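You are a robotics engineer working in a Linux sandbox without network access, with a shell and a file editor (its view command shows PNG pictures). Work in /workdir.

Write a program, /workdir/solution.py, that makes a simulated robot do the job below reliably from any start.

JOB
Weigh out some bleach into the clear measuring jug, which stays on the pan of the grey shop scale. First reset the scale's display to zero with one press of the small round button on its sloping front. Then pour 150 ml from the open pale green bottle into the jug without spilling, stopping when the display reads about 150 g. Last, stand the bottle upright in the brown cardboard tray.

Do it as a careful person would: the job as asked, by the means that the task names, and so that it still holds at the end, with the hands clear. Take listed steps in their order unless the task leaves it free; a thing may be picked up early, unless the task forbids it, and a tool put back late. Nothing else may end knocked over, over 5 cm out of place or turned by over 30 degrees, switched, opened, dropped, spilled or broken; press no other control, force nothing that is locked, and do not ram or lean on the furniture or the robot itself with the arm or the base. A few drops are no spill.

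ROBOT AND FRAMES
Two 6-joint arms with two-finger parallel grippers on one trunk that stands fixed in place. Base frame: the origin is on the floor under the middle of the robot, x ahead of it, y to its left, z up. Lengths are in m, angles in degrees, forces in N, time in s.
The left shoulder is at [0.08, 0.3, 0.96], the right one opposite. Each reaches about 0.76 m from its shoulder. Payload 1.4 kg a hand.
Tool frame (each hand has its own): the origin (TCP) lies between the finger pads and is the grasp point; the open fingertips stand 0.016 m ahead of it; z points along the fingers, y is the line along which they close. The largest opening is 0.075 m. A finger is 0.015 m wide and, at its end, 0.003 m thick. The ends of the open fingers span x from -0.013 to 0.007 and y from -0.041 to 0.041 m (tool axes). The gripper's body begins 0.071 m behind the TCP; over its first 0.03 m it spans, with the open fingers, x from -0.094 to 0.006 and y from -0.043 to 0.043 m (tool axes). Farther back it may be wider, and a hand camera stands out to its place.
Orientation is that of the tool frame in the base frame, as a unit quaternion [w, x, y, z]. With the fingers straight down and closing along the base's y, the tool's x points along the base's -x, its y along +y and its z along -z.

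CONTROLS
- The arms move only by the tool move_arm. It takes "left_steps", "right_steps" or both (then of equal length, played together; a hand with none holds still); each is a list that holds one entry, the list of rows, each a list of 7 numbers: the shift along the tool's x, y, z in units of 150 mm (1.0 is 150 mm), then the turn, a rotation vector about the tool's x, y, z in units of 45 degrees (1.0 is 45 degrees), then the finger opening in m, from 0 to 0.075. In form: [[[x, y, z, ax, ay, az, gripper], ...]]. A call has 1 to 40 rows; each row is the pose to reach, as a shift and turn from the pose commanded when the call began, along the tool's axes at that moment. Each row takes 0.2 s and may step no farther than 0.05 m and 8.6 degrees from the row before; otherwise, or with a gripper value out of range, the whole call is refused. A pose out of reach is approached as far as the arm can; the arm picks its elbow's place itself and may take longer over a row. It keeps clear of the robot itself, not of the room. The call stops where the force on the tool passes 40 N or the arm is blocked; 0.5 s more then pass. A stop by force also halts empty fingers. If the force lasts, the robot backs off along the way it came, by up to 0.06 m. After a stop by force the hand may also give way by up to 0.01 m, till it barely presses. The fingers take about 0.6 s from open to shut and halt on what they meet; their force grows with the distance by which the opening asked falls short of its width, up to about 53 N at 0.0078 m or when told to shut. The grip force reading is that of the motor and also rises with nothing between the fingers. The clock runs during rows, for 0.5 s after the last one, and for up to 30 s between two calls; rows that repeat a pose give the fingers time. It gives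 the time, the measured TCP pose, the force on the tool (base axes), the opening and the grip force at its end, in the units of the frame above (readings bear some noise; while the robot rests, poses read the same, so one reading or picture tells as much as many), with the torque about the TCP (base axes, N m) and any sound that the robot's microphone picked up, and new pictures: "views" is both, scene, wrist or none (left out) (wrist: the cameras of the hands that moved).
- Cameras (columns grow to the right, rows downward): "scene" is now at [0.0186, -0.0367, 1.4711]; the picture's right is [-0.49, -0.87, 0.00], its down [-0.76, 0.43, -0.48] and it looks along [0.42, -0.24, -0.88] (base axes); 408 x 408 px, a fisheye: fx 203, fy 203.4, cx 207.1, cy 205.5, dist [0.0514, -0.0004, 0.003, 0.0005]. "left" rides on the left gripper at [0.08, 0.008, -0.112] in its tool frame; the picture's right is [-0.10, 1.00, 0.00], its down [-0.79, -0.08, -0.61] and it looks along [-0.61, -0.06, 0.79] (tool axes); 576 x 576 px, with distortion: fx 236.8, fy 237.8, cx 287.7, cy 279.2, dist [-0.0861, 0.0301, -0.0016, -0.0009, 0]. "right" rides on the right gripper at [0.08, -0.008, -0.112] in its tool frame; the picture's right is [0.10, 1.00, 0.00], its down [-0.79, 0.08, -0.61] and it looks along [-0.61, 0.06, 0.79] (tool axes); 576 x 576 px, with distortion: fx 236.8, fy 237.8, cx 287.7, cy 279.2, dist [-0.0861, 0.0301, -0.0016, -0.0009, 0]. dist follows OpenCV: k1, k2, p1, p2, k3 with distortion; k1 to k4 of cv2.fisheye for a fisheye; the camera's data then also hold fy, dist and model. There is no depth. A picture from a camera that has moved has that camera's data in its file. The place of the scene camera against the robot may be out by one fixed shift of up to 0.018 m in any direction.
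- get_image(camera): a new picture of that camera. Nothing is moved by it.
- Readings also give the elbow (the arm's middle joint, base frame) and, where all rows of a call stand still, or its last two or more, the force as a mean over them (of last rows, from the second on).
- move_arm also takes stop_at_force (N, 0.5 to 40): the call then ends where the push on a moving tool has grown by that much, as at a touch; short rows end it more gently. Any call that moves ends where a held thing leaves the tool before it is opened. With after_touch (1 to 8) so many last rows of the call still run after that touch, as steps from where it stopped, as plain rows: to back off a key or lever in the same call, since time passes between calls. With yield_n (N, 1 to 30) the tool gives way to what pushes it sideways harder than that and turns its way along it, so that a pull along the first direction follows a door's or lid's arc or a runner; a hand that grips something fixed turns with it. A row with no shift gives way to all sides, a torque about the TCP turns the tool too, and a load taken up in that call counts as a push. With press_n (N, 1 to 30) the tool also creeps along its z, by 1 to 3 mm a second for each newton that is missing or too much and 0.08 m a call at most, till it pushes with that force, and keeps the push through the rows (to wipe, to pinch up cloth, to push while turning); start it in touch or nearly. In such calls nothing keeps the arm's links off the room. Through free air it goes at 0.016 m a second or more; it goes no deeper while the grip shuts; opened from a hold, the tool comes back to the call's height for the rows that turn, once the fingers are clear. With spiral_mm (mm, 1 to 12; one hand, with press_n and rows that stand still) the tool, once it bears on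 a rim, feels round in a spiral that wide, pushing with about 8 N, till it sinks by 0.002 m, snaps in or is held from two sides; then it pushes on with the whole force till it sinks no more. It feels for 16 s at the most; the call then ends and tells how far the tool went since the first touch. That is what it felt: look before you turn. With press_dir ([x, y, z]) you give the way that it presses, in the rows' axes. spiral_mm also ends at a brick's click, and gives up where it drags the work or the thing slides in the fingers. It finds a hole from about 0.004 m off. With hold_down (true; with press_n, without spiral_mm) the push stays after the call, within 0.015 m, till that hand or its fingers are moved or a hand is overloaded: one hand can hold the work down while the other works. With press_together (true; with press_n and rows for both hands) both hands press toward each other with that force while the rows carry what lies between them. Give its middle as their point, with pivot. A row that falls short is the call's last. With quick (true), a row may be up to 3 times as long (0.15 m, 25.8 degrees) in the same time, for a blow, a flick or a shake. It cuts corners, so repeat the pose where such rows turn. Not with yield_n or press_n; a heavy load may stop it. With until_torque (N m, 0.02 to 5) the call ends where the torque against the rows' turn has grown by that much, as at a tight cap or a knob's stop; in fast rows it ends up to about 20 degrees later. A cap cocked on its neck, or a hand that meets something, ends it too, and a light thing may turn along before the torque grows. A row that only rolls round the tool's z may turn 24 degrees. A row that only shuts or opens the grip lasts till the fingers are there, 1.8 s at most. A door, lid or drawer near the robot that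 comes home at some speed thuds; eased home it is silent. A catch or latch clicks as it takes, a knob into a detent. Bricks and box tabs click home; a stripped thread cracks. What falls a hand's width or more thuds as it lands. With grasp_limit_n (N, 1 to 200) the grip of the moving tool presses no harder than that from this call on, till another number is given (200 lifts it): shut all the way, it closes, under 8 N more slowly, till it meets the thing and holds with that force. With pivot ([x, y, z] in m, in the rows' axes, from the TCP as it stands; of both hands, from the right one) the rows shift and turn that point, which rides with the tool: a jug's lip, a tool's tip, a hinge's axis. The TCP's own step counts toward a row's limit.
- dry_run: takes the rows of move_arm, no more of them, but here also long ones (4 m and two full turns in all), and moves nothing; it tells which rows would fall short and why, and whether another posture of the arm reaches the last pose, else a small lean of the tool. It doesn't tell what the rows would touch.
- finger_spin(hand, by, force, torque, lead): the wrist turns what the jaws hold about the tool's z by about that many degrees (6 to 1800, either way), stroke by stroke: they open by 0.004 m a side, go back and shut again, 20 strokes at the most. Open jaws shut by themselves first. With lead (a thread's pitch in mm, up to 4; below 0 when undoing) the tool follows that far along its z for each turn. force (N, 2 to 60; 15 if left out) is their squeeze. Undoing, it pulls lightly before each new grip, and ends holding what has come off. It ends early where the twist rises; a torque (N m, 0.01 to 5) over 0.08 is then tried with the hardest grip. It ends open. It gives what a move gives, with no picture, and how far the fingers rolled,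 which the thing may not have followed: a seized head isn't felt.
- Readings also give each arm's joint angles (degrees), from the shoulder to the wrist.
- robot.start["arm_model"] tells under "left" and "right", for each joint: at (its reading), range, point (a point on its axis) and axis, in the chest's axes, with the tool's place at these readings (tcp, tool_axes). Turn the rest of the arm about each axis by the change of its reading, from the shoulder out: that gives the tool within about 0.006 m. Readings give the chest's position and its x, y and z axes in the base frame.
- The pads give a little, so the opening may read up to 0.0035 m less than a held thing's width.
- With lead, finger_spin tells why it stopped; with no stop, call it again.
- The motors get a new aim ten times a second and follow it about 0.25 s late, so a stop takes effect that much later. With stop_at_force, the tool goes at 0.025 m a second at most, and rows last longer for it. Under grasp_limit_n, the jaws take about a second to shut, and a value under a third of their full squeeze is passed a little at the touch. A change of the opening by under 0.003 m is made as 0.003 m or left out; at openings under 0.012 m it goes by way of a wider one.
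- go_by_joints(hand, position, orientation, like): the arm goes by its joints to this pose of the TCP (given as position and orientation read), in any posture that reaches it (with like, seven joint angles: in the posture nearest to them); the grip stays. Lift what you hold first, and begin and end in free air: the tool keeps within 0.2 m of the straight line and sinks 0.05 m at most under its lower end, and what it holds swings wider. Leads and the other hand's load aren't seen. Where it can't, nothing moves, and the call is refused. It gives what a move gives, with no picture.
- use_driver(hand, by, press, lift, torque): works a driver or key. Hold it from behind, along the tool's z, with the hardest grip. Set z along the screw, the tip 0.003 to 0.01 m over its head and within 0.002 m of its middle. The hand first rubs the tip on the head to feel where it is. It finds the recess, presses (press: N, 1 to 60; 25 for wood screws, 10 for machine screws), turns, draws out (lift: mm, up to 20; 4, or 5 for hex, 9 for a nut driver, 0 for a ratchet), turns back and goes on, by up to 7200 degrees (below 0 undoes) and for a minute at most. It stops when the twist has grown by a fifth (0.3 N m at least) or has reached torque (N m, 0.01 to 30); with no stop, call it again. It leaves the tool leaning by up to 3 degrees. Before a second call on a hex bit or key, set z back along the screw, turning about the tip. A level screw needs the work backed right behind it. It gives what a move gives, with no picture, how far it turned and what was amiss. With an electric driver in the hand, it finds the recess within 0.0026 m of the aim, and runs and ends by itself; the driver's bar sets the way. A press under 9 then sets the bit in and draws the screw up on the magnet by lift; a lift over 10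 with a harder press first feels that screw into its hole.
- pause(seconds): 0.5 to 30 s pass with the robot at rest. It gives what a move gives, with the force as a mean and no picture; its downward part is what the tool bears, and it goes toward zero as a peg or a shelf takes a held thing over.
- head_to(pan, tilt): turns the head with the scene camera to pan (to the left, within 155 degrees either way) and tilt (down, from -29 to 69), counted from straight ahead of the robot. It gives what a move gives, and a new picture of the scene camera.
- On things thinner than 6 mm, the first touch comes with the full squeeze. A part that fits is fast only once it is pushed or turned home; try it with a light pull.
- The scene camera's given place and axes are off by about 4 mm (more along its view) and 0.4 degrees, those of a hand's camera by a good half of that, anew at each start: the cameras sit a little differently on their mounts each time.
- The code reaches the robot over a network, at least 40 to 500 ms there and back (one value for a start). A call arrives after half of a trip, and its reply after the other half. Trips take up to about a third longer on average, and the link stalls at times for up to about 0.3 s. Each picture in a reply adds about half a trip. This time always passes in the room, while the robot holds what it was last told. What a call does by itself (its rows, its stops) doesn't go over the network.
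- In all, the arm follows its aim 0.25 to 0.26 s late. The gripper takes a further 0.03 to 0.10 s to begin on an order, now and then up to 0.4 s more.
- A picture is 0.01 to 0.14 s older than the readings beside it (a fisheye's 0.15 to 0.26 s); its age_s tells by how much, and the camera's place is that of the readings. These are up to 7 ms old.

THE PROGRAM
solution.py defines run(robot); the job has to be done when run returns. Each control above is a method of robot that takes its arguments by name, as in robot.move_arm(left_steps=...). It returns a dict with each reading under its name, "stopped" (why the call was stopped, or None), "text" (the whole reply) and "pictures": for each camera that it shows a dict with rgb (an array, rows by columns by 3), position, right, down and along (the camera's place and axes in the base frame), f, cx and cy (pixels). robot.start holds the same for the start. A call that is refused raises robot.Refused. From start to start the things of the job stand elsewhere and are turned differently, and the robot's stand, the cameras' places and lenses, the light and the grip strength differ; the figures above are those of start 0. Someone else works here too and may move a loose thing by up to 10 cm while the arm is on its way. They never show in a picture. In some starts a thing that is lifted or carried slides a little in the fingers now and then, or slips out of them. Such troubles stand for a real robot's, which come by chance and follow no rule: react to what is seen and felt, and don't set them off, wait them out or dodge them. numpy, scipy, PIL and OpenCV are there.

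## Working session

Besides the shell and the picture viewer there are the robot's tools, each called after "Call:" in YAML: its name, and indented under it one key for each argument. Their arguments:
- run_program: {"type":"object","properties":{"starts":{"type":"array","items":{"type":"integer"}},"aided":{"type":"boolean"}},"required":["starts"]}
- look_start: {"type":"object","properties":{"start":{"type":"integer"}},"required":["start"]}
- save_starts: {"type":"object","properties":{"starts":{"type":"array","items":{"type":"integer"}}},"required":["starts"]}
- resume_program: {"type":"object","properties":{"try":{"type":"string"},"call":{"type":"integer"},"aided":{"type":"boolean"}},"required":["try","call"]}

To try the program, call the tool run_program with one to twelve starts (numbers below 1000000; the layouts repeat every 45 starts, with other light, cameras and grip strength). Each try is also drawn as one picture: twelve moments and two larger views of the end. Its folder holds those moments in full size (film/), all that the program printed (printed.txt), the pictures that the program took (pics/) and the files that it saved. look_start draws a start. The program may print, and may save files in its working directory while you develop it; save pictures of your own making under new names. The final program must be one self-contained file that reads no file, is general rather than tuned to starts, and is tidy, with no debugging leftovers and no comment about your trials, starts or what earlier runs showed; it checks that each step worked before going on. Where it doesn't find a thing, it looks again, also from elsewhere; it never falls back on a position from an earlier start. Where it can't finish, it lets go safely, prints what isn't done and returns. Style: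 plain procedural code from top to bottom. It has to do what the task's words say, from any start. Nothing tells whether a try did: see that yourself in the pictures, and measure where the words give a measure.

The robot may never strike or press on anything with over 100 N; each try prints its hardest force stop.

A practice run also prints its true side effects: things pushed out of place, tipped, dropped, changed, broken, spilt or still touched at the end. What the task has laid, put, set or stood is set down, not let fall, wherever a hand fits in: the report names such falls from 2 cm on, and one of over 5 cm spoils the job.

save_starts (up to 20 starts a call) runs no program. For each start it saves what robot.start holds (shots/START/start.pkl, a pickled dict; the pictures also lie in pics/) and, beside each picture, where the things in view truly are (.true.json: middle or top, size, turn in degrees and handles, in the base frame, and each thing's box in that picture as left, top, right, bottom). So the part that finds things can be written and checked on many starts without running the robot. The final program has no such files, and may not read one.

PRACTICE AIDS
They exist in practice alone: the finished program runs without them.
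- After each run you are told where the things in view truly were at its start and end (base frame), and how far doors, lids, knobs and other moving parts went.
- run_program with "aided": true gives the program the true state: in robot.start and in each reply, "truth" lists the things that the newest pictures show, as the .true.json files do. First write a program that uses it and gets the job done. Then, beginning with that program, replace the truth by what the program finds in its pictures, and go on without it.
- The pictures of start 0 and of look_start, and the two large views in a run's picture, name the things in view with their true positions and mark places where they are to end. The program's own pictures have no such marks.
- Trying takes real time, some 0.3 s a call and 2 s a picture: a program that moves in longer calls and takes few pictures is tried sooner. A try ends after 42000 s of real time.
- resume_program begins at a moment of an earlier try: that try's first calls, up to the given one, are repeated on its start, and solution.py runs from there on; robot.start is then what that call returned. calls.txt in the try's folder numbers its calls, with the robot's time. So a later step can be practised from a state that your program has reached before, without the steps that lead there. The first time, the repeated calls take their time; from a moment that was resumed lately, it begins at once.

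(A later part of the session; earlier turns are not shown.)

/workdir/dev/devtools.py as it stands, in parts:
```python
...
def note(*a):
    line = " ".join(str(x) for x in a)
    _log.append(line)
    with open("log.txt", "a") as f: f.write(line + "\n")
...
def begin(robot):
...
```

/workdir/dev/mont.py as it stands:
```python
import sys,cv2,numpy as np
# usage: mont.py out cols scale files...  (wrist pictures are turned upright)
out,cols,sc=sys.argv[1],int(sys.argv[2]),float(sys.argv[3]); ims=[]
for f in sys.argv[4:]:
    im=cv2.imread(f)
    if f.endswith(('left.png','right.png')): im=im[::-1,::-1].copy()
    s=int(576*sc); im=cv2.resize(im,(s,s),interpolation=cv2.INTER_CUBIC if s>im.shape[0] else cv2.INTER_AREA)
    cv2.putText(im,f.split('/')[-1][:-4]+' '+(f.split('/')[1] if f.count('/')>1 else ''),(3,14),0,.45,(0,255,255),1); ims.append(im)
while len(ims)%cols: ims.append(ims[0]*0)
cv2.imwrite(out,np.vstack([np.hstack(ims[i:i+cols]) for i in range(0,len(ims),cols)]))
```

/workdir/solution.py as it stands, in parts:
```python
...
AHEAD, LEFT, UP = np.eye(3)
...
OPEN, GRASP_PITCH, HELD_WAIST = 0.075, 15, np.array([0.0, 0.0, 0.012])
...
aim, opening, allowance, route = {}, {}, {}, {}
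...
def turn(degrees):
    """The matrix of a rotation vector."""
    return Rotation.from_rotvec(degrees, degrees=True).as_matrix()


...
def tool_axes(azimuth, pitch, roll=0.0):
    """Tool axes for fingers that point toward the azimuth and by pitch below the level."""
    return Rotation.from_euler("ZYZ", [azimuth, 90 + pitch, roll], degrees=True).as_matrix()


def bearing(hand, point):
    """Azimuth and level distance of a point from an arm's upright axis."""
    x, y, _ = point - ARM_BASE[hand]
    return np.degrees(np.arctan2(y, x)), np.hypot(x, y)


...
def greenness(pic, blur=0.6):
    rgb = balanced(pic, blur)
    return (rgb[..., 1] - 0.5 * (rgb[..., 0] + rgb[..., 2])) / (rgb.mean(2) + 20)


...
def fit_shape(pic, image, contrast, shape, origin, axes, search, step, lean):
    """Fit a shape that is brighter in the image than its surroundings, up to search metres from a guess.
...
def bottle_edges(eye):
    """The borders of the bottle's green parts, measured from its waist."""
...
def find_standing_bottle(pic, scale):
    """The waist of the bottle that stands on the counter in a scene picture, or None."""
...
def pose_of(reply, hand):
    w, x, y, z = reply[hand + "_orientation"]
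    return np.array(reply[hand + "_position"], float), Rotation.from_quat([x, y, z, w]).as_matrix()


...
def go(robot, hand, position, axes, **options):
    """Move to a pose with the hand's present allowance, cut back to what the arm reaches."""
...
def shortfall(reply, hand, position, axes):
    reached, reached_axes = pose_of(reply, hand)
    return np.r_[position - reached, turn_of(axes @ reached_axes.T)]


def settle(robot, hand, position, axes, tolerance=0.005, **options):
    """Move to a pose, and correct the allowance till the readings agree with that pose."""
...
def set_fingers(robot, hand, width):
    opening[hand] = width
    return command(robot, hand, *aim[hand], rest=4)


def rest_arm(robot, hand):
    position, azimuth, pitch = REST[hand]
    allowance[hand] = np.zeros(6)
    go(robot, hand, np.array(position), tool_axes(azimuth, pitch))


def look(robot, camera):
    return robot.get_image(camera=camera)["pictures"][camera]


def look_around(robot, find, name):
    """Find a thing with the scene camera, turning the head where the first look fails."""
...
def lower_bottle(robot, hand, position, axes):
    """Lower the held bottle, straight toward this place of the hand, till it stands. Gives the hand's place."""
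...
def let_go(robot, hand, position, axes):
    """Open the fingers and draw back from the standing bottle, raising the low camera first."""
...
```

View /workdir/tmp/a.png

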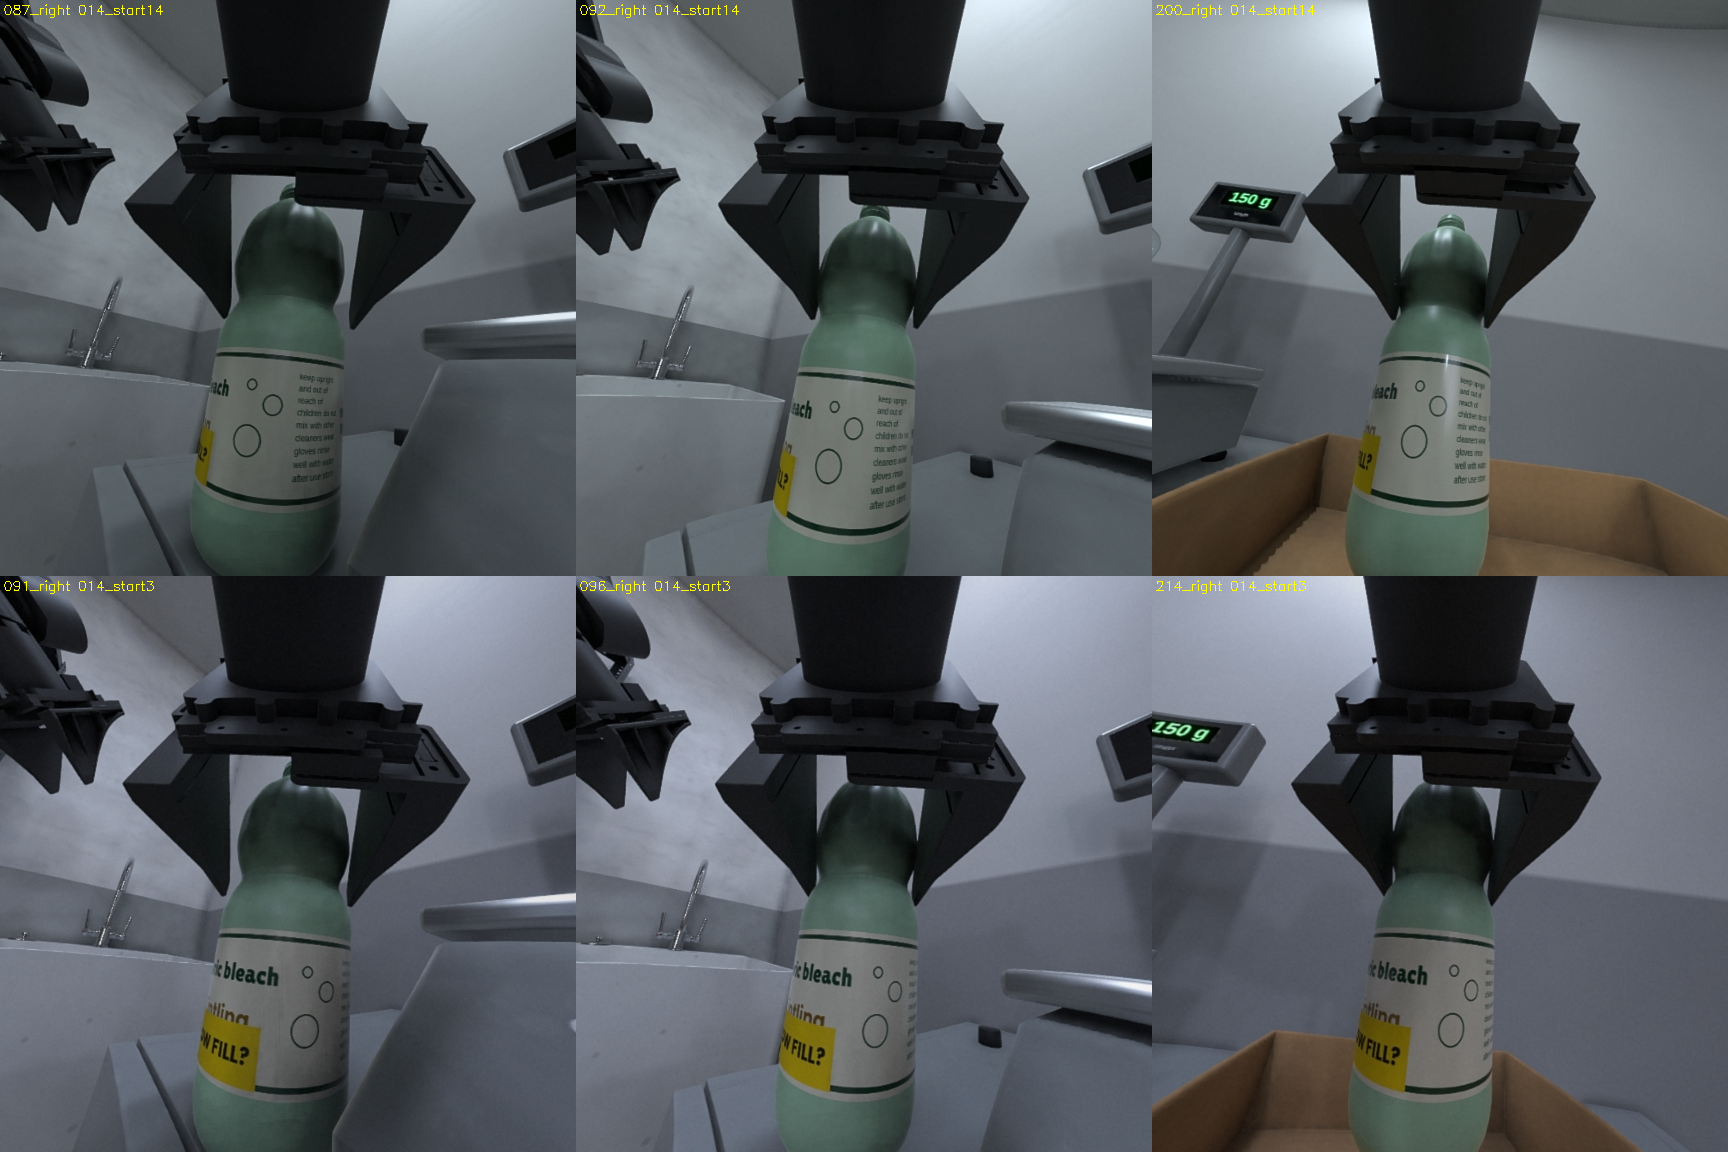

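```bash
cd /workdir && mkdir -p keep && cp solution.py keep/solution_014.py && cp -r src keep/src_014 && cat > build.py <<'EOF'
import glob,sys
final='final' in sys.argv
exp=[a for a in sys.argv[1:] if a.endswith('.py')]
text=''
for f in sorted(glob.glob('/workdir/src/*.py')):
    if f.endswith('z_run.py') and not final: text+=open('/workdir/dev/devtools.py').read()
    text+=open(exp[0] if exp and f.endswith('z_run.py') else f).read()
if final: text=''.join(l for l in text.splitlines(True) if not l.rstrip().endswith('#dev'))
open('/workdir/solution.py','w').write(text)
compile(text,'solution.py','exec'); print(len(text.splitlines()),'lines')
EOF
cat > dev/exp_grip.py <<'EOF'
def low_edges(eye):
    p, n = bottle_edges(eye)
    keep = p[:, 2] < -0.008
    return p[keep], n[keep]

def inhand(robot, hand, tag, guess):
    reply = robot.get_image(camera=hand)
    pic = reply["pictures"][hand]
    p, R = pose_of(robot.pause(seconds=0.5), hand)
    w, a, s = fit_shape(pic, np.clip(greenness(pic), 0, 0.14), 0.045, low_edges, p + R @ guess, R @ tool_axes(0, GRASP_PITCH).T, 0.024, 0.004, 5.0)
    r = robot.pause(seconds=0.5)
    note("INHAND", tag, ((w - p) @ R * 1000).round(1), round(float(np.degrees(np.arcsin(-a[:, 2] @ R[:, 2]))), 1), round(s, 2), "w", r[hand + "_width"], "F", r[hand + "_grasp_force"])
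    return (w - p) @ R

def try_grip(robot, hand, waist, depth, dh):
    azimuth, distance = bearing(hand, waist)
    level = tool_axes(azimuth, GRASP_PITCH)
    forward, upright, search = turn(azimuth * UP) @ AHEAD, np.eye(3), 0.045
    standoff = waist - 0.14 * forward + 0.045 * UP, tool_axes(azimuth, 24)
    reply = settle(robot, hand, *standoff, tolerance=0.01)
    for gap in (0.09, 0.05, 0.025, depth, depth):
        pic = look(robot, hand)
        shape = bottle_edges if np.linalg.norm(pose_of(reply, hand)[0] - waist) > 0.04 else low_edges
        waist, fitted, share = fit_shape(pic, np.clip(greenness(pic), 0, 0.14), 0.045, shape, waist, upright, search, 0.004, 5.0)
        note("bottle", waist, fitted[:, 2], round(share, 2))
        if gap > 0.03:
            upright = turn(np.degrees(np.cross(UP, fitted[:, 2])))
        position, axes, search = waist + upright @ (dh * UP - gap * forward), upright @ level, 0.016
        if np.linalg.norm(shortfall(reply, hand, position, axes)[:3]) < 0.003:
            break
        reply = settle(robot, hand, position, axes, tolerance=0.003, speed=0.08)
    tag = f"depth {depth} dh {dh}"
    g = inhand(robot, hand, tag + " open", (waist - position) @ axes)
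    reply = set_fingers(robot, hand, 0.0)
    g = inhand(robot, hand, tag + " shut", g)
    route[hand] = [(pose_of(reply, hand)[0], axes)]
    allowance[hand] = allowance[hand] + np.r_[0.04 * UP, -5 * axes[:, 1]]
    base = route[hand][0][0]
    settle(robot, hand, base + 0.06 * UP, axes, tolerance=0.01, speed=0.05)
    g = inhand(robot, hand, tag + " lift", g)
    go(robot, hand, base + 0.12 * UP, axes @ turn(-55 * UP), spin=25.0)
    robot.pause(seconds=15)
    g = inhand(robot, hand, tag + " roll", g)
    for k in range(2):
        go(robot, hand, base + 0.15 * UP + 0.08 * LEFT, axes, speed=0.2)
        go(robot, hand, base + 0.06 * UP, axes, speed=0.2)
    g = inhand(robot, hand, tag + " back", g)
    settle(robot, hand, base + 0.02 * UP, axes, tolerance=0.01, speed=0.05)
    let_go(robot, hand, lower_bottle(robot, hand, base, axes), axes)
    return waist

def run(robot):
    begin(robot)
    for hand in ("left", "right"):
        aim[hand], opening[hand], allowance[hand] = pose_of(robot.start, hand), OPEN, np.zeros(6)
    rest_arm(robot, "left")
    scale = look_around(robot, find_scale, "the scale")
    waist = look_around(robot, lambda pic: find_standing_bottle(pic, scale), "the standing bottle")
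    for depth, dh in ((-0.002, 0), (-0.008, 0), (-0.015, 0), (-0.004, 0.014), (-0.006, 0.028), (-0.002, -0.008), (-0.010, -0.015)):
        waist = try_grip(robot, "left", waist, depth, dh)
    print("\n".join(l for l in _log if l.startswith("INHAND")))
EOF
python3 build.py dev/exp_grip.py
```

```text
995 lines
```

Call:
run_program:
  starts: [14,20]
  aided: true

```text
start 14: the program ran to its end; ended at 576 s after 364 calls; force stops 0; side effects: none; picture: runs/015_start14/film.png
truly, at the start (base frame, m): yellow-stickered bleach bottle middle [0.578, 0.193, 0.92], turned -105.0 degrees; measuring jug middle [0.625, -0.1, 0.997], turned 0.0 degrees; bleach tray middle [0.601, -0.525, 0.85], turned 88.0 degrees; shop scale middle [0.64, -0.1, 1.03], turned -90.0 degrees; bleach cap middle [0.8, 0.17, 0.83], turned 0.0 degrees
truly, at the end (base frame, m): yellow-stickered bleach bottle middle [0.606, 0.206, 0.92], turned -87.0 degrees; measuring jug middle [0.625, -0.1, 0.997], turned 0.0 degrees; tray top [0.601, -0.525, 0.824], turned 88.0 degrees; bleach tray middle [0.601, -0.525, 0.85], turned 88.0 degrees; shop scale middle [0.64, -0.1, 1.03], turned -90.0 degrees
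truly, parts that move: shop scale tare button slides from 0 (shut) to 2 (open) mm: -0 at the start, -0 to -0 on the way, -0 at the end
0.57 w 0.0608 F 51.1
INHAND depth -0.002 dh 0 lift [1.8 0.8 8. ] 18.1 0.59 w 0.0608 F 51.1
INHAND depth -0.002 dh 0 roll [1.8 0.5 8.2] 17.8 0.68 w 0.0608 F 51.5
INHAND depth -0.002 dh 0 back [1.5 0.3 8.5] 17.9 0.62 w 0.0607 F 51.2
INHAND depth -0.008 dh 0 open [-0.6  2.5 -5.6] 17.9 0.73 w 0.0747 F 0.1
INHAND depth -0.008 dh 0 shut [0.4 0.8 2.9] 17.9 0.57 w 0.0603 F 49.8
INHAND depth -0.008 dh 0 lift [0.8 0.7 2.5] 18.4 0.62 w 0.0601 F 48.5
INHAND depth -0.008 dh 0 roll [0.9 0.8 2.5] 18.2 0.57 w 0.0601 F 48.7
INHAND depth -0.008 dh 0 back [0.9 0.9 2.5] 18.3 0.57 w 0.0601 F 47.7
INHAND depth -0.015 dh 0 open [  3.1  -1.3 -15.8] 24.0 0.57 w 0.075 F 0.0
INHAND depth -0.015 dh 0 shut [ 3.4  0.2 -5.3] 17.7 0.57 w 0.0593 F 51.3
INHAND depth -0.015 dh 0 lift [ 4.   1.  -5.1] 21.7 0.57 w 0.0591 F 49.4
INHAND depth -0.015 dh 0 roll [ 4.2  0.9 -5.1] 21.8 0.54 w 0.0591 F 49.7
INHAND depth -0.015 dh 0 back [  4.6   3.  -10.1] 22.7 0.62 w 0.0586 F 47.5
INHAND depth -0.004 dh 0.014 open [15.1  0.6  1. ] 23.4 0.49 w 0.0745 F 0.0
INHAND depth -0.004 dh 0.014 shut [13.2 -0.1 12.2] 22.6 0.49 w 0.0617 F 47.2
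INHAND depth -0.004 dh 0.014 lift [11.7 -0.1 11. ] 27.8 0.46 w 0.0617 F 46.9
INHAND depth -0.004 dh 0.014 roll [13.4 -0.  11.7] 23.3 0.46 w 0.0618 F 47.5
INHAND depth -0.004 dh 0.014 back [13.6 -0.2 11.9] 22.9 0.49 w 0.0617 F 46.9
INHAND depth -0.006 dh 0.028 open [31.2 -3.4  2.9] 18.5 0.38 w 0.0747 F 0.0
INHAND depth -0.006 dh 0.028 shut [27.4  1.2 15.4] 18.6 0.46 w 0.0613 F 49.2
INHAND depth -0.006 dh 0.028 lift [28.5 -1.5 12.4] 26.4 0.38 w 0.0613 F 49.2
INHAND depth -0.006 dh 0.028 roll [27.2  1.1 14.9] 19.3 0.46 w 0.0613 F 49.9
INHAND depth -0.006 dh 0.028 back [8.3 2.  9. ] 23.4 0.22 w 0.0582 F 48.8
INHAND depth -0.002 dh -0.008 open [-5.8 -0.6 -3.9] 17.3 0.65 w 0.075 F 0.1
INHAND depth -0.002 dh -0.008 shut [-4.4  0.3  4.9] 16.9 0.57 w 0.0595 F 50.7
INHAND depth -0.002 dh -0.008 lift [-4.8  0.5  6. ] 16.6 0.57 w 0.0595 F 51.1
INHAND depth -0.002 dh -0.008 roll [-4.   0.7  5.4] 16.2 0.54 w 0.0595 F 51.4
INHAND depth -0.002 dh -0.008 back [-4.3  0.7  6. ] 15.8 0.62 w 0.0594 F 50.4
INHAND depth -0.01 dh -0.015 open [-11.8  -1.5 -12.7] 15.7 0.78 w 0.075 F 0.0
INHAND depth -0.01 dh -0.015 shut [-11.9   2.2 -11.4] 16.1 0.46 w 0.0614 F 51.4
INHAND depth -0.01 dh -0.015 lift [-11.3  -0.9  -6. ] 17.6 0.46 w 0.0614 F 50.8
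INHAND depth -0.01 dh -0.015 roll [-11.2  -0.4  -7.2] 18.1 0.51 w 0.0614 F 52.6
INHAND depth -0.01 dh -0.015 back [-8.7  0.7 -4.4] 18.7 0.54 w 0.0612 F 50.8

start 20: the program ran to its end; ended at 546 s after 374 calls; force stops 0; side effects: none; picture: runs/015_start20/film.png
truly, at the start (base frame, m): shop scale tare button middle [0.496, -0.01, 0.884], slid to -0.0 (shut 0.0, open 0.002); yellow-stickered bleach bottle middle [0.545, 0.363, 0.92], turned -142.0 degrees; measuring jug middle [0.625, 0.05, 0.997], turned 0.0 degrees; tray top [0.647, -0.369, 0.824], turned 141.0 degrees; bleach tray middle [0.647, -0.369, 0.85], turned 141.0 degrees; shop scale middle [0.64, 0.05, 1.03], turned -90.0 degrees; right grey cupboard door middle [0.457, -0.349, 0.451], turned to 0.0 degrees (shut 0.0, open 108.0)
truly, at the end (base frame, m): shop scale tare button middle [0.496, -0.01, 0.884], slid to -0.0 (shut 0.0, open 0.002); yellow-stickered bleach bottle middle [0.57, 0.373, 0.92], turned -136.0 degrees; measuring jug middle [0.625, 0.05, 0.997], turned 0.0 degrees; tray top [0.647, -0.369, 0.824], turned 141.0 degrees; bleach tray middle [0.647, -0.369, 0.85], turned 141.0 degrees; shop scale middle [0.64, 0.05, 1.03], turned -90.0 degrees; right grey cupboard door middle [0.457, -0.349, 0.451], turned to 0.0 degrees (shut 0.0, open 108.0)
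truly, parts that move: shop scale tare button slides from 0 (shut) to 2 (open) mm: -0 at the start, -0 to -0 on the way, -0 at the end; right grey cupboard door turns from 0 (shut) to 108 (open) degrees: 0 at the start, 0 to 0 on the way, 0 at the end
581 F 48.3
INHAND depth -0.002 dh 0 lift [-1.6 -2.3 10.2] 19.2 0.51 w 0.0581 F 48.7
INHAND depth -0.002 dh 0 roll [ 0.7 -1.7  6.6] 17.9 0.51 w 0.0581 F 49.0
INHAND depth -0.002 dh 0 back [ 2.  -0.9  3.6] 20.5 0.43 w 0.0579 F 47.8
INHAND depth -0.008 dh 0 open [ 2.4 -1.8 -8.1] 16.7 0.68 w 0.0749 F 0.1
INHAND depth -0.008 dh 0 shut [ 1.  -2.3  3.1] 18.2 0.51 w 0.0571 F 51.7
INHAND depth -0.008 dh 0 lift [ 3.1 -2.2  1.6] 16.8 0.35 w 0.057 F 50.9
INHAND depth -0.008 dh 0 roll [ 4.4 -0.9 -1.3] 19.0 0.41 w 0.0567 F 48.9
INHAND depth -0.008 dh 0 back [ 3.1  2.9 -4.7] 19.3 0.32 w 0.0554 F 53.5
INHAND depth -0.015 dh 0 open [  0.2   0.6 -15.4] 17.2 0.7 w 0.075 F 0.1
INHAND depth -0.015 dh 0 shut [-0.9 -2.8 -1.2] 15.5 0.41 w 0.0562 F 55.0
INHAND depth -0.015 dh 0 lift [-1.  -3.6 -1.2] 16.0 0.41 w 0.0562 F 54.5
INHAND depth -0.015 dh 0 roll [ 1.  -2.5 -4.7] 16.1 0.38 w 0.0562 F 54.7
INHAND depth -0.015 dh 0 back [ 2.2 -2.9 -5.4] 16.2 0.3 w 0.0556 F 51.7
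INHAND depth -0.004 dh 0.014 open [16.6  0.2 -0.9] 18.8 0.46 w 0.0746 F 0.0
INHAND depth -0.004 dh 0.014 shut [14.6 -2.5 10.8] 18.0 0.46 w 0.0571 F 56.9
INHAND depth -0.004 dh 0.014 lift [11.2 -2.8 13.8] 14.4 0.51 w 0.057 F 57.1
INHAND depth -0.004 dh 0.014 roll [13.  -2.9 12.2] 20.2 0.46 w 0.057 F 57.0
INHAND depth -0.004 dh 0.014 back [12.1 -2.8 11.3] 22.5 0.46 w 0.057 F 56.3
INHAND depth -0.006 dh 0.028 open [30.1 -2.7 -0.6] 25.2 0.41 w 0.0749 F 0.1
INHAND depth -0.006 dh 0.028 shut [27.1 -3.2 15.6] 19.7 0.46 w 0.0565 F 56.0
INHAND depth -0.006 dh 0.028 lift [27.3 -3.3 15.6] 19.3 0.46 w 0.0565 F 55.0
INHAND depth -0.006 dh 0.028 roll [27.7 -3.5 14.9] 19.4 0.46 w 0.0565 F 56.0
INHAND depth -0.006 dh 0.028 back [26.9 -3.1 15.6] 20.2 0.46 w 0.0565 F 55.3
INHAND depth -0.002 dh -0.008 open [-7.7 -2.6 -5.7] 15.4 0.54 w 0.075 F 0.0
INHAND depth -0.002 dh -0.008 shut [-10.3  -2.4   8. ] 14.5 0.43 w 0.057 F 54.6
INHAND depth -0.002 dh -0.008 lift [-9.1 -2.8 10. ] 13.0 0.41 w 0.0569 F 54.0
INHAND depth -0.002 dh -0.008 roll [-6.7 -1.4  3.1] 13.9 0.41 w 0.0569 F 54.8
INHAND depth -0.002 dh -0.008 back [-7.2 -2.5  7.9] 14.7 0.49 w 0.0567 F 53.1
INHAND depth -0.01 dh -0.015 open [-14.1   0.3 -13.2] 14.0 0.59 w 0.075 F 0.1
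INHAND depth -0.01 dh -0.015 shut [-13.3  -1.  -11.8] 19.3 0.3 w 0.057 F 56.0
INHAND depth -0.01 dh -0.015 lift [-12.1  -4.   -6.1] 9.8 0.43 w 0.057 F 55.9
INHAND depth -0.01 dh -0.015 roll [-9.7 -2.8 -7. ] 13.1 0.43 w 0.0566 F 53.6
INHAND depth -0.01 dh -0.015 back [-9.5 -1.9 -6.8] 12.6 0.32 w 0.0565 F 53.0
```

```bash
cd /workdir && grep "INHAND\|TRUTH yell" runs/015_start20/log.txt | cut -c1-140 | head -90; ls runs/015_start20/pics | tr '\n' ' '
```

```text
   TRUTH yellow-stickered bleach bottle [0.545, 0.363, 0.92] tilt 0 yaw -142.0 {'foot_top_z': [0.82, 1.021]}
INHAND depth -0.002 dh 0 open [-0.5  0.5 -2.8] 17.2 0.68 w 0.075 F 0.0
INHAND depth -0.002 dh 0 shut [ 0.5 -2.1  7.5] 17.3 0.46 w 0.0581 F 48.3
   TRUTH yellow-stickered bleach bottle [0.534, 0.36, 0.972] tilt 3 yaw -142.0 {'foot_top_z': [0.869, 1.075]}
   TRUTH yellow-stickered bleach bottle [0.541, 0.36, 0.982] tilt 1 yaw -142.0 {'foot_top_z': [0.881, 1.083]}
INHAND depth -0.002 dh 0 lift [-1.6 -2.3 10.2] 19.2 0.51 w 0.0581 F 48.7
   TRUTH yellow-stickered bleach bottle [0.551, 0.352, 1.038] tilt 51 yaw -135.0 {'foot_top_z': [0.936, 1.141]}
INHAND depth -0.002 dh 0 roll [ 0.7 -1.7  6.6] 17.9 0.51 w 0.0581 F 49.0
   TRUTH yellow-stickered bleach bottle [0.547, 0.437, 1.076] tilt 2 yaw -141.0 {'foot_top_z': [0.974, 1.178]}
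   TRUTH yellow-stickered bleach bottle [0.542, 0.364, 0.993] tilt 5 yaw -140.0 {'foot_top_z': [0.889, 1.096]}
   TRUTH yellow-stickered bleach bottle [0.545, 0.438, 1.074] tilt 5 yaw -139.0 {'foot_top_z': [0.97, 1.178]}
   TRUTH yellow-stickered bleach bottle [0.541, 0.363, 0.992] tilt 5 yaw -140.0 {'foot_top_z': [0.888, 1.095]}
INHAND depth -0.002 dh 0 back [ 2.  -0.9  3.6] 20.5 0.43 w 0.0579 F 47.8
   TRUTH yellow-stickered bleach bottle [0.54, 0.363, 0.952] tilt 5 yaw -140.0 {'foot_top_z': [0.849, 1.055]}
   TRUTH yellow-stickered bleach bottle [0.54, 0.363, 0.939] tilt 4 yaw -140.0 {'foot_top_z': [0.836, 1.043]}
   TRUTH yellow-stickered bleach bottle [0.541, 0.363, 0.932] tilt 4 yaw -140.0 {'foot_top_z': [0.829, 1.036]}
   TRUTH yellow-stickered bleach bottle [0.54, 0.363, 0.925] tilt 4 yaw -140.0 {'foot_top_z': [0.822, 1.028]}
   TRUTH yellow-stickered bleach bottle [0.541, 0.363, 0.922] tilt 5 yaw -140.0 {'foot_top_z': [0.819, 1.026]}
   TRUTH yellow-stickered bleach bottle [0.545, 0.363, 0.922] tilt 5 yaw -140.0 {'foot_top_z': [0.819, 1.026]}
   TRUTH yellow-stickered bleach bottle [0.55, 0.366, 0.92] tilt 0 yaw -137.0 {'foot_top_z': [0.82, 1.021]}
INHAND depth -0.008 dh 0 open [ 2.4 -1.8 -8.1] 16.7 0.68 w 0.0749 F 0.1
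INHAND depth -0.008 dh 0 shut [ 1.  -2.3  3.1] 18.2 0.51 w 0.0571 F 51.7
   TRUTH yellow-stickered bleach bottle [0.538, 0.364, 0.971] tilt 3 yaw -134.0 {'foot_top_z': [0.869, 1.074]}
   TRUTH yellow-stickered bleach bottle [0.546, 0.365, 0.983] tilt 0 yaw -134.0 {'foot_top_z': [0.882, 1.083]}
INHAND depth -0.008 dh 0 lift [ 3.1 -2.2  1.6] 16.8 0.35 w 0.057 F 50.9
   TRUTH yellow-stickered bleach bottle [0.554, 0.353, 1.037] tilt 48 yaw -129.0 {'foot_top_z': [0.932, 1.141]}
INHAND depth -0.008 dh 0 roll [ 4.4 -0.9 -1.3] 19.0 0.41 w 0.0567 F 48.9
   TRUTH yellow-stickered bleach bottle [0.546, 0.442, 1.077] tilt 5 yaw -136.0 {'foot_top_z': [0.973, 1.181]}
   TRUTH yellow-stickered bleach bottle [0.543, 0.368, 0.994] tilt 6 yaw -137.0 {'foot_top_z': [0.89, 1.098]}
   TRUTH yellow-stickered bleach bottle [0.544, 0.442, 1.075] tilt 5 yaw -136.0 {'foot_top_z': [0.971, 1.18]}
   TRUTH yellow-stickered bleach bottle [0.541, 0.368, 0.993] tilt 6 yaw -137.0 {'foot_top_z': [0.89, 1.097]}
INHAND depth -0.008 dh 0 back [ 3.1  2.9 -4.7] 19.3 0.32 w 0.0554 F 53.5
   TRUTH yellow-stickered bleach bottle [0.541, 0.368, 0.954] tilt 6 yaw -137.0 {'foot_top_z': [0.85, 1.058]}
   TRUTH yellow-stickered bleach bottle [0.54, 0.367, 0.941] tilt 6 yaw -136.0 {'foot_top_z': [0.838, 1.045]}
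   TRUTH yellow-stickered bleach bottle [0.539, 0.366, 0.932] tilt 6 yaw -136.0 {'foot_top_z': [0.828, 1.036]}
   TRUTH yellow-stickered bleach bottle [0.539, 0.366, 0.925] tilt 5 yaw -136.0 {'foot_top_z': [0.822, 1.029]}
   TRUTH yellow-stickered bleach bottle [0.542, 0.367, 0.923] tilt 6 yaw -136.0 {'foot_top_z': [0.819, 1.027]}
   TRUTH yellow-stickered bleach bottle [0.545, 0.367, 0.923] tilt 6 yaw -136.0 {'foot_top_z': [0.819, 1.027]}
   TRUTH yellow-stickered bleach bottle [0.55, 0.372, 0.921] tilt 0 yaw -134.0 {'foot_top_z': [0.82, 1.021]}
INHAND depth -0.015 dh 0 open [  0.2   0.6 -15.4] 17.2 0.7 w 0.075 F 0.1
   TRUTH yellow-stickered bleach bottle [0.547, 0.369, 0.921] tilt 0 yaw -129.0 {'foot_top_z': [0.82, 1.022]}
INHAND depth -0.015 dh 0 shut [-0.9 -2.8 -1.2] 15.5 0.41 w 0.0562 F 55.0
   TRUTH yellow-stickered bleach bottle [0.535, 0.365, 0.97] tilt 3 yaw -129.0 {'foot_top_z': [0.867, 1.073]}
   TRUTH yellow-stickered bleach bottle [0.543, 0.366, 0.983] tilt 1 yaw -129.0 {'foot_top_z': [0.882, 1.084]}
INHAND depth -0.015 dh 0 lift [-1.  -3.6 -1.2] 16.0 0.41 w 0.0562 F 54.5
   TRUTH yellow-stickered bleach bottle [0.553, 0.358, 1.038] tilt 51 yaw -124.0 {'foot_top_z': [0.937, 1.139]}
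INHAND depth -0.015 dh 0 roll [ 1.  -2.5 -4.7] 16.1 0.38 w 0.0562 F 54.7
   TRUTH yellow-stickered bleach bottle [0.549, 0.444, 1.076] tilt 2 yaw -129.0 {'foot_top_z': [0.974, 1.179]}
   TRUTH yellow-stickered bleach bottle [0.547, 0.369, 0.993] tilt 1 yaw -129.0 {'foot_top_z': [0.892, 1.094]}
   TRUTH yellow-stickered bleach bottle [0.549, 0.445, 1.073] tilt 2 yaw -131.0 {'foot_top_z': [0.971, 1.175]}
   TRUTH yellow-stickered bleach bottle [0.546, 0.37, 0.994] tilt 2 yaw -134.0 {'foot_top_z': [0.892, 1.097]}
INHAND depth -0.015 dh 0 back [ 2.2 -2.9 -5.4] 16.2 0.3 w 0.0556 F 51.7
   TRUTH yellow-stickered bleach bottle [0.544, 0.37, 0.953] tilt 2 yaw -134.0 {'foot_top_z': [0.851, 1.055]}
   TRUTH yellow-stickered bleach bottle [0.544, 0.37, 0.939] tilt 1 yaw -134.0 {'foot_top_z': [0.837, 1.04]}
   TRUTH yellow-stickered bleach bottle [0.544, 0.37, 0.933] tilt 2 yaw -134.0 {'foot_top_z': [0.831, 1.034]}
   TRUTH yellow-stickered bleach bottle [0.544, 0.369, 0.925] tilt 1 yaw -134.0 {'foot_top_z': [0.824, 1.027]}
   TRUTH yellow-stickered bleach bottle [0.546, 0.37, 0.921] tilt 2 yaw -134.0 {'foot_top_z': [0.819, 1.023]}
   TRUTH yellow-stickered bleach bottle [0.549, 0.37, 0.921] tilt 2 yaw -134.0 {'foot_top_z': [0.82, 1.023]}
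INHAND depth -0.004 dh 0.014 open [16.6  0.2 -0.9] 18.8 0.46 w 0.0746 F 0.0
INHAND depth -0.004 dh 0.014 shut [14.6 -2.5 10.8] 18.0 0.46 w 0.0571 F 56.9
   TRUTH yellow-stickered bleach bottle [0.541, 0.367, 0.971] tilt 4 yaw -135.0 {'foot_top_z': [0.868, 1.075]}
   TRUTH yellow-stickered bleach bottle [0.548, 0.368, 0.981] tilt 1 yaw -135.0 {'foot_top_z': [0.88, 1.083]}
INHAND depth -0.004 dh 0.014 lift [11.2 -2.8 13.8] 14.4 0.51 w 0.057 F 57.1
   TRUTH yellow-stickered bleach bottle [0.561, 0.349, 1.043] tilt 51 yaw -130.0 {'foot_top_z': [0.941, 1.145]}
INHAND depth -0.004 dh 0.014 roll [13.  -2.9 12.2] 20.2 0.46 w 0.057 F 57.0
   TRUTH yellow-stickered bleach bottle [0.553, 0.444, 1.076] tilt 2 yaw -135.0 {'foot_top_z': [0.974, 1.179]}
   TRUTH yellow-stickered bleach bottle [0.553, 0.371, 0.989] tilt 0 yaw -135.0 {'foot_top_z': [0.888, 1.089]}
   TRUTH yellow-stickered bleach bottle [0.555, 0.446, 1.079] tilt 2 yaw -135.0 {'foot_top_z': [0.977, 1.181]}
   TRUTH yellow-stickered bleach bottle [0.553, 0.37, 0.988] tilt 0 yaw -135.0 {'foot_top_z': [0.888, 1.089]}
INHAND depth -0.004 dh 0.014 back [12.1 -2.8 11.3] 22.5 0.46 w 0.057 F 56.3
   TRUTH yellow-stickered bleach bottle [0.551, 0.37, 0.953] tilt 1 yaw -135.0 {'foot_top_z': [0.853, 1.054]}
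   TRUTH yellow-stickered bleach bottle [0.55, 0.37, 0.941] tilt 1 yaw -135.0 {'foot_top_z': [0.84, 1.042]}
   TRUTH yellow-stickered bleach bottle [0.549, 0.37, 0.933] tilt 1 yaw -135.0 {'foot_top_z': [0.832, 1.034]}
   TRUTH yellow-stickered bleach bottle [0.548, 0.37, 0.925] tilt 1 yaw -135.0 {'foot_top_z': [0.824, 1.026]}
   TRUTH yellow-stickered bleach bottle [0.551, 0.37, 0.921] tilt 0 yaw -135.0 {'foot_top_z': [0.82, 1.021]}
   TRUTH yellow-stickered bleach bottle [0.556, 0.371, 0.92] tilt 0 yaw -135.0 {'foot_top_z': [0.82, 1.021]}
INHAND depth -0.006 dh 0.028 open [30.1 -2.7 -0.6] 25.2 0.41 w 0.0749 F 0.1
INHAND depth -0.006 dh 0.028 shut [27.1 -3.2 15.6] 19.7 0.46 w 0.0565 F 56.0
   TRUTH yellow-stickered bleach bottle [0.546, 0.369, 0.97] tilt 4 yaw -135.0 {'foot_top_z': [0.867, 1.074]}
   TRUTH yellow-stickered bleach bottle [0.552, 0.368, 0.978] tilt 1 yaw -136.0 {'foot_top_z': [0.876, 1.08]}
INHAND depth -0.006 dh 0.028 lift [27.3 -3.3 15.6] 19.3 0.46 w 0.0565 F 55.0
   TRUTH yellow-stickered bleach bottle [0.569, 0.337, 1.051] tilt 51 yaw -131.0 {'foot_top_z': [0.95, 1.153]}
INHAND depth -0.006 dh 0.028 roll [27.7 -3.5 14.9] 19.4 0.46 w 0.0565 F 56.0
   TRUTH yellow-stickered bleach bottle [0.559, 0.446, 1.078] tilt 3 yaw -135.0 {'foot_top_z': [0.976, 1.18]}
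   TRUTH yellow-stickered bleach bottle [0.557, 0.372, 0.984] tilt 1 yaw -136.0 {'foot_top_z': [0.883, 1.085]}
   TRUTH yellow-stickered bleach bottle [0.559, 0.445, 1.08] tilt 3 yaw -135.0 {'foot_top_z': [0.978, 1.182]}
   TRUTH yellow-stickered bleach bottle [0.556, 0.371, 0.984] tilt 0 yaw -136.0 {'foot_top_z': [0.883, 1.085]}
INHAND depth -0.006 dh 0.028 back [26.9 -3.1 15.6] 20.2 0.46 w 0.0565 F 55.3
   TRUTH yellow-stickered bleach bottle [0.554, 0.371, 0.954] tilt 1 yaw -136.0 {'foot_top_z': [0.853, 1.055]}
   TRUTH yellow-stickered bleach bottle [0.555, 0.371, 0.941] tilt 0 yaw -136.0 {'foot_top_z': [0.84, 1.042]}
000_left.json 000_left.png 000_right.json 000_right.png 000_scene.json 000_scene.png 002_scene.json 002_scene.png 003_scene.json 003_scene.png 005_left.json 005_left.png 009_left.json 009_left.png 012_left.json 012_left.png 014_left.json 014_left.png 017_left.json 017_left.png 020_left.json 020_left.png 025_left.json 025_left.png 031_left.json 031_left.png 038_left.json 038_left.png 046_left.json 046_left.png 069_left.json 069_left.png 073_left.json 073_left.png 076_left.json 076_left.png 078_left.json 078_left.png 082_left.json 082_left.png 083_left.json 083_left.png 088_left.json 088_left.png 094_left.json 094_left.png 101_left.json 101_left.png 109_left.json 109_left.png 131_left.json 131_left.png 134_left.json 134_left.png 137_left.json 137_left.png 141_left.json 141_left.png 143_left.json 143_left.png 146_left.json 146_left.png 150_left.json 150_left.png 156_left.json 156_left.png 163_left.json 163_left.png 170_left.json 170_left.png 191_left.json 191_left.png 195_left.json 195_left.png 198_left.json 198_left.png 200_left.json 200_left.png 203_left.json 203_left.png 204_left.json 204_left.png 208_left.json 208_left.png 214_left.json 214_left.png 220_left.json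 220_left.png 227_left.json 227_left.png 249_left.json 249_left.png 252_left.json 252_left.png 254_left.json 254_left.png 256_left.json 256_left.png 259_left.json 259_left.png 260_left.json 260_left.png 264_left.json 264_left.png 270_left.json 270_left.png 276_left.json 276_left.png 283_left.json 283_left.png 304_left.json 304_left.png 307_left.json 307_left.png 311_left.json 311_left.png 313_left.json 313_left.png 316_left.json 316_left.png 317_left.json 317_left.png 321_left.json 321_left.png 326_left.json 326_left.png 332_left.json 332_left.png 340_left.json 340_left.png 360_left.json 360_left.png 362_left.json 362_left.png 364_left.json 364_left.png 367_left.json 367_left.png 369_left.json 369_left.png 374_left.json 374_left.png 378_left.json 378_left.png 385_left.json 385_left.png 390_left.json 390_left.png 398_left.json 398_left.png 
```

```bash
cd /workdir && P=runs/015_start20/pics; python3 dev/mont.py tmp/a.png 3 1 $P/146_left.png $P/150_left.png $P/170_left.png $P/260_left.png $P/264_left.png $P/283_left.png
```

```text
(no output)
```

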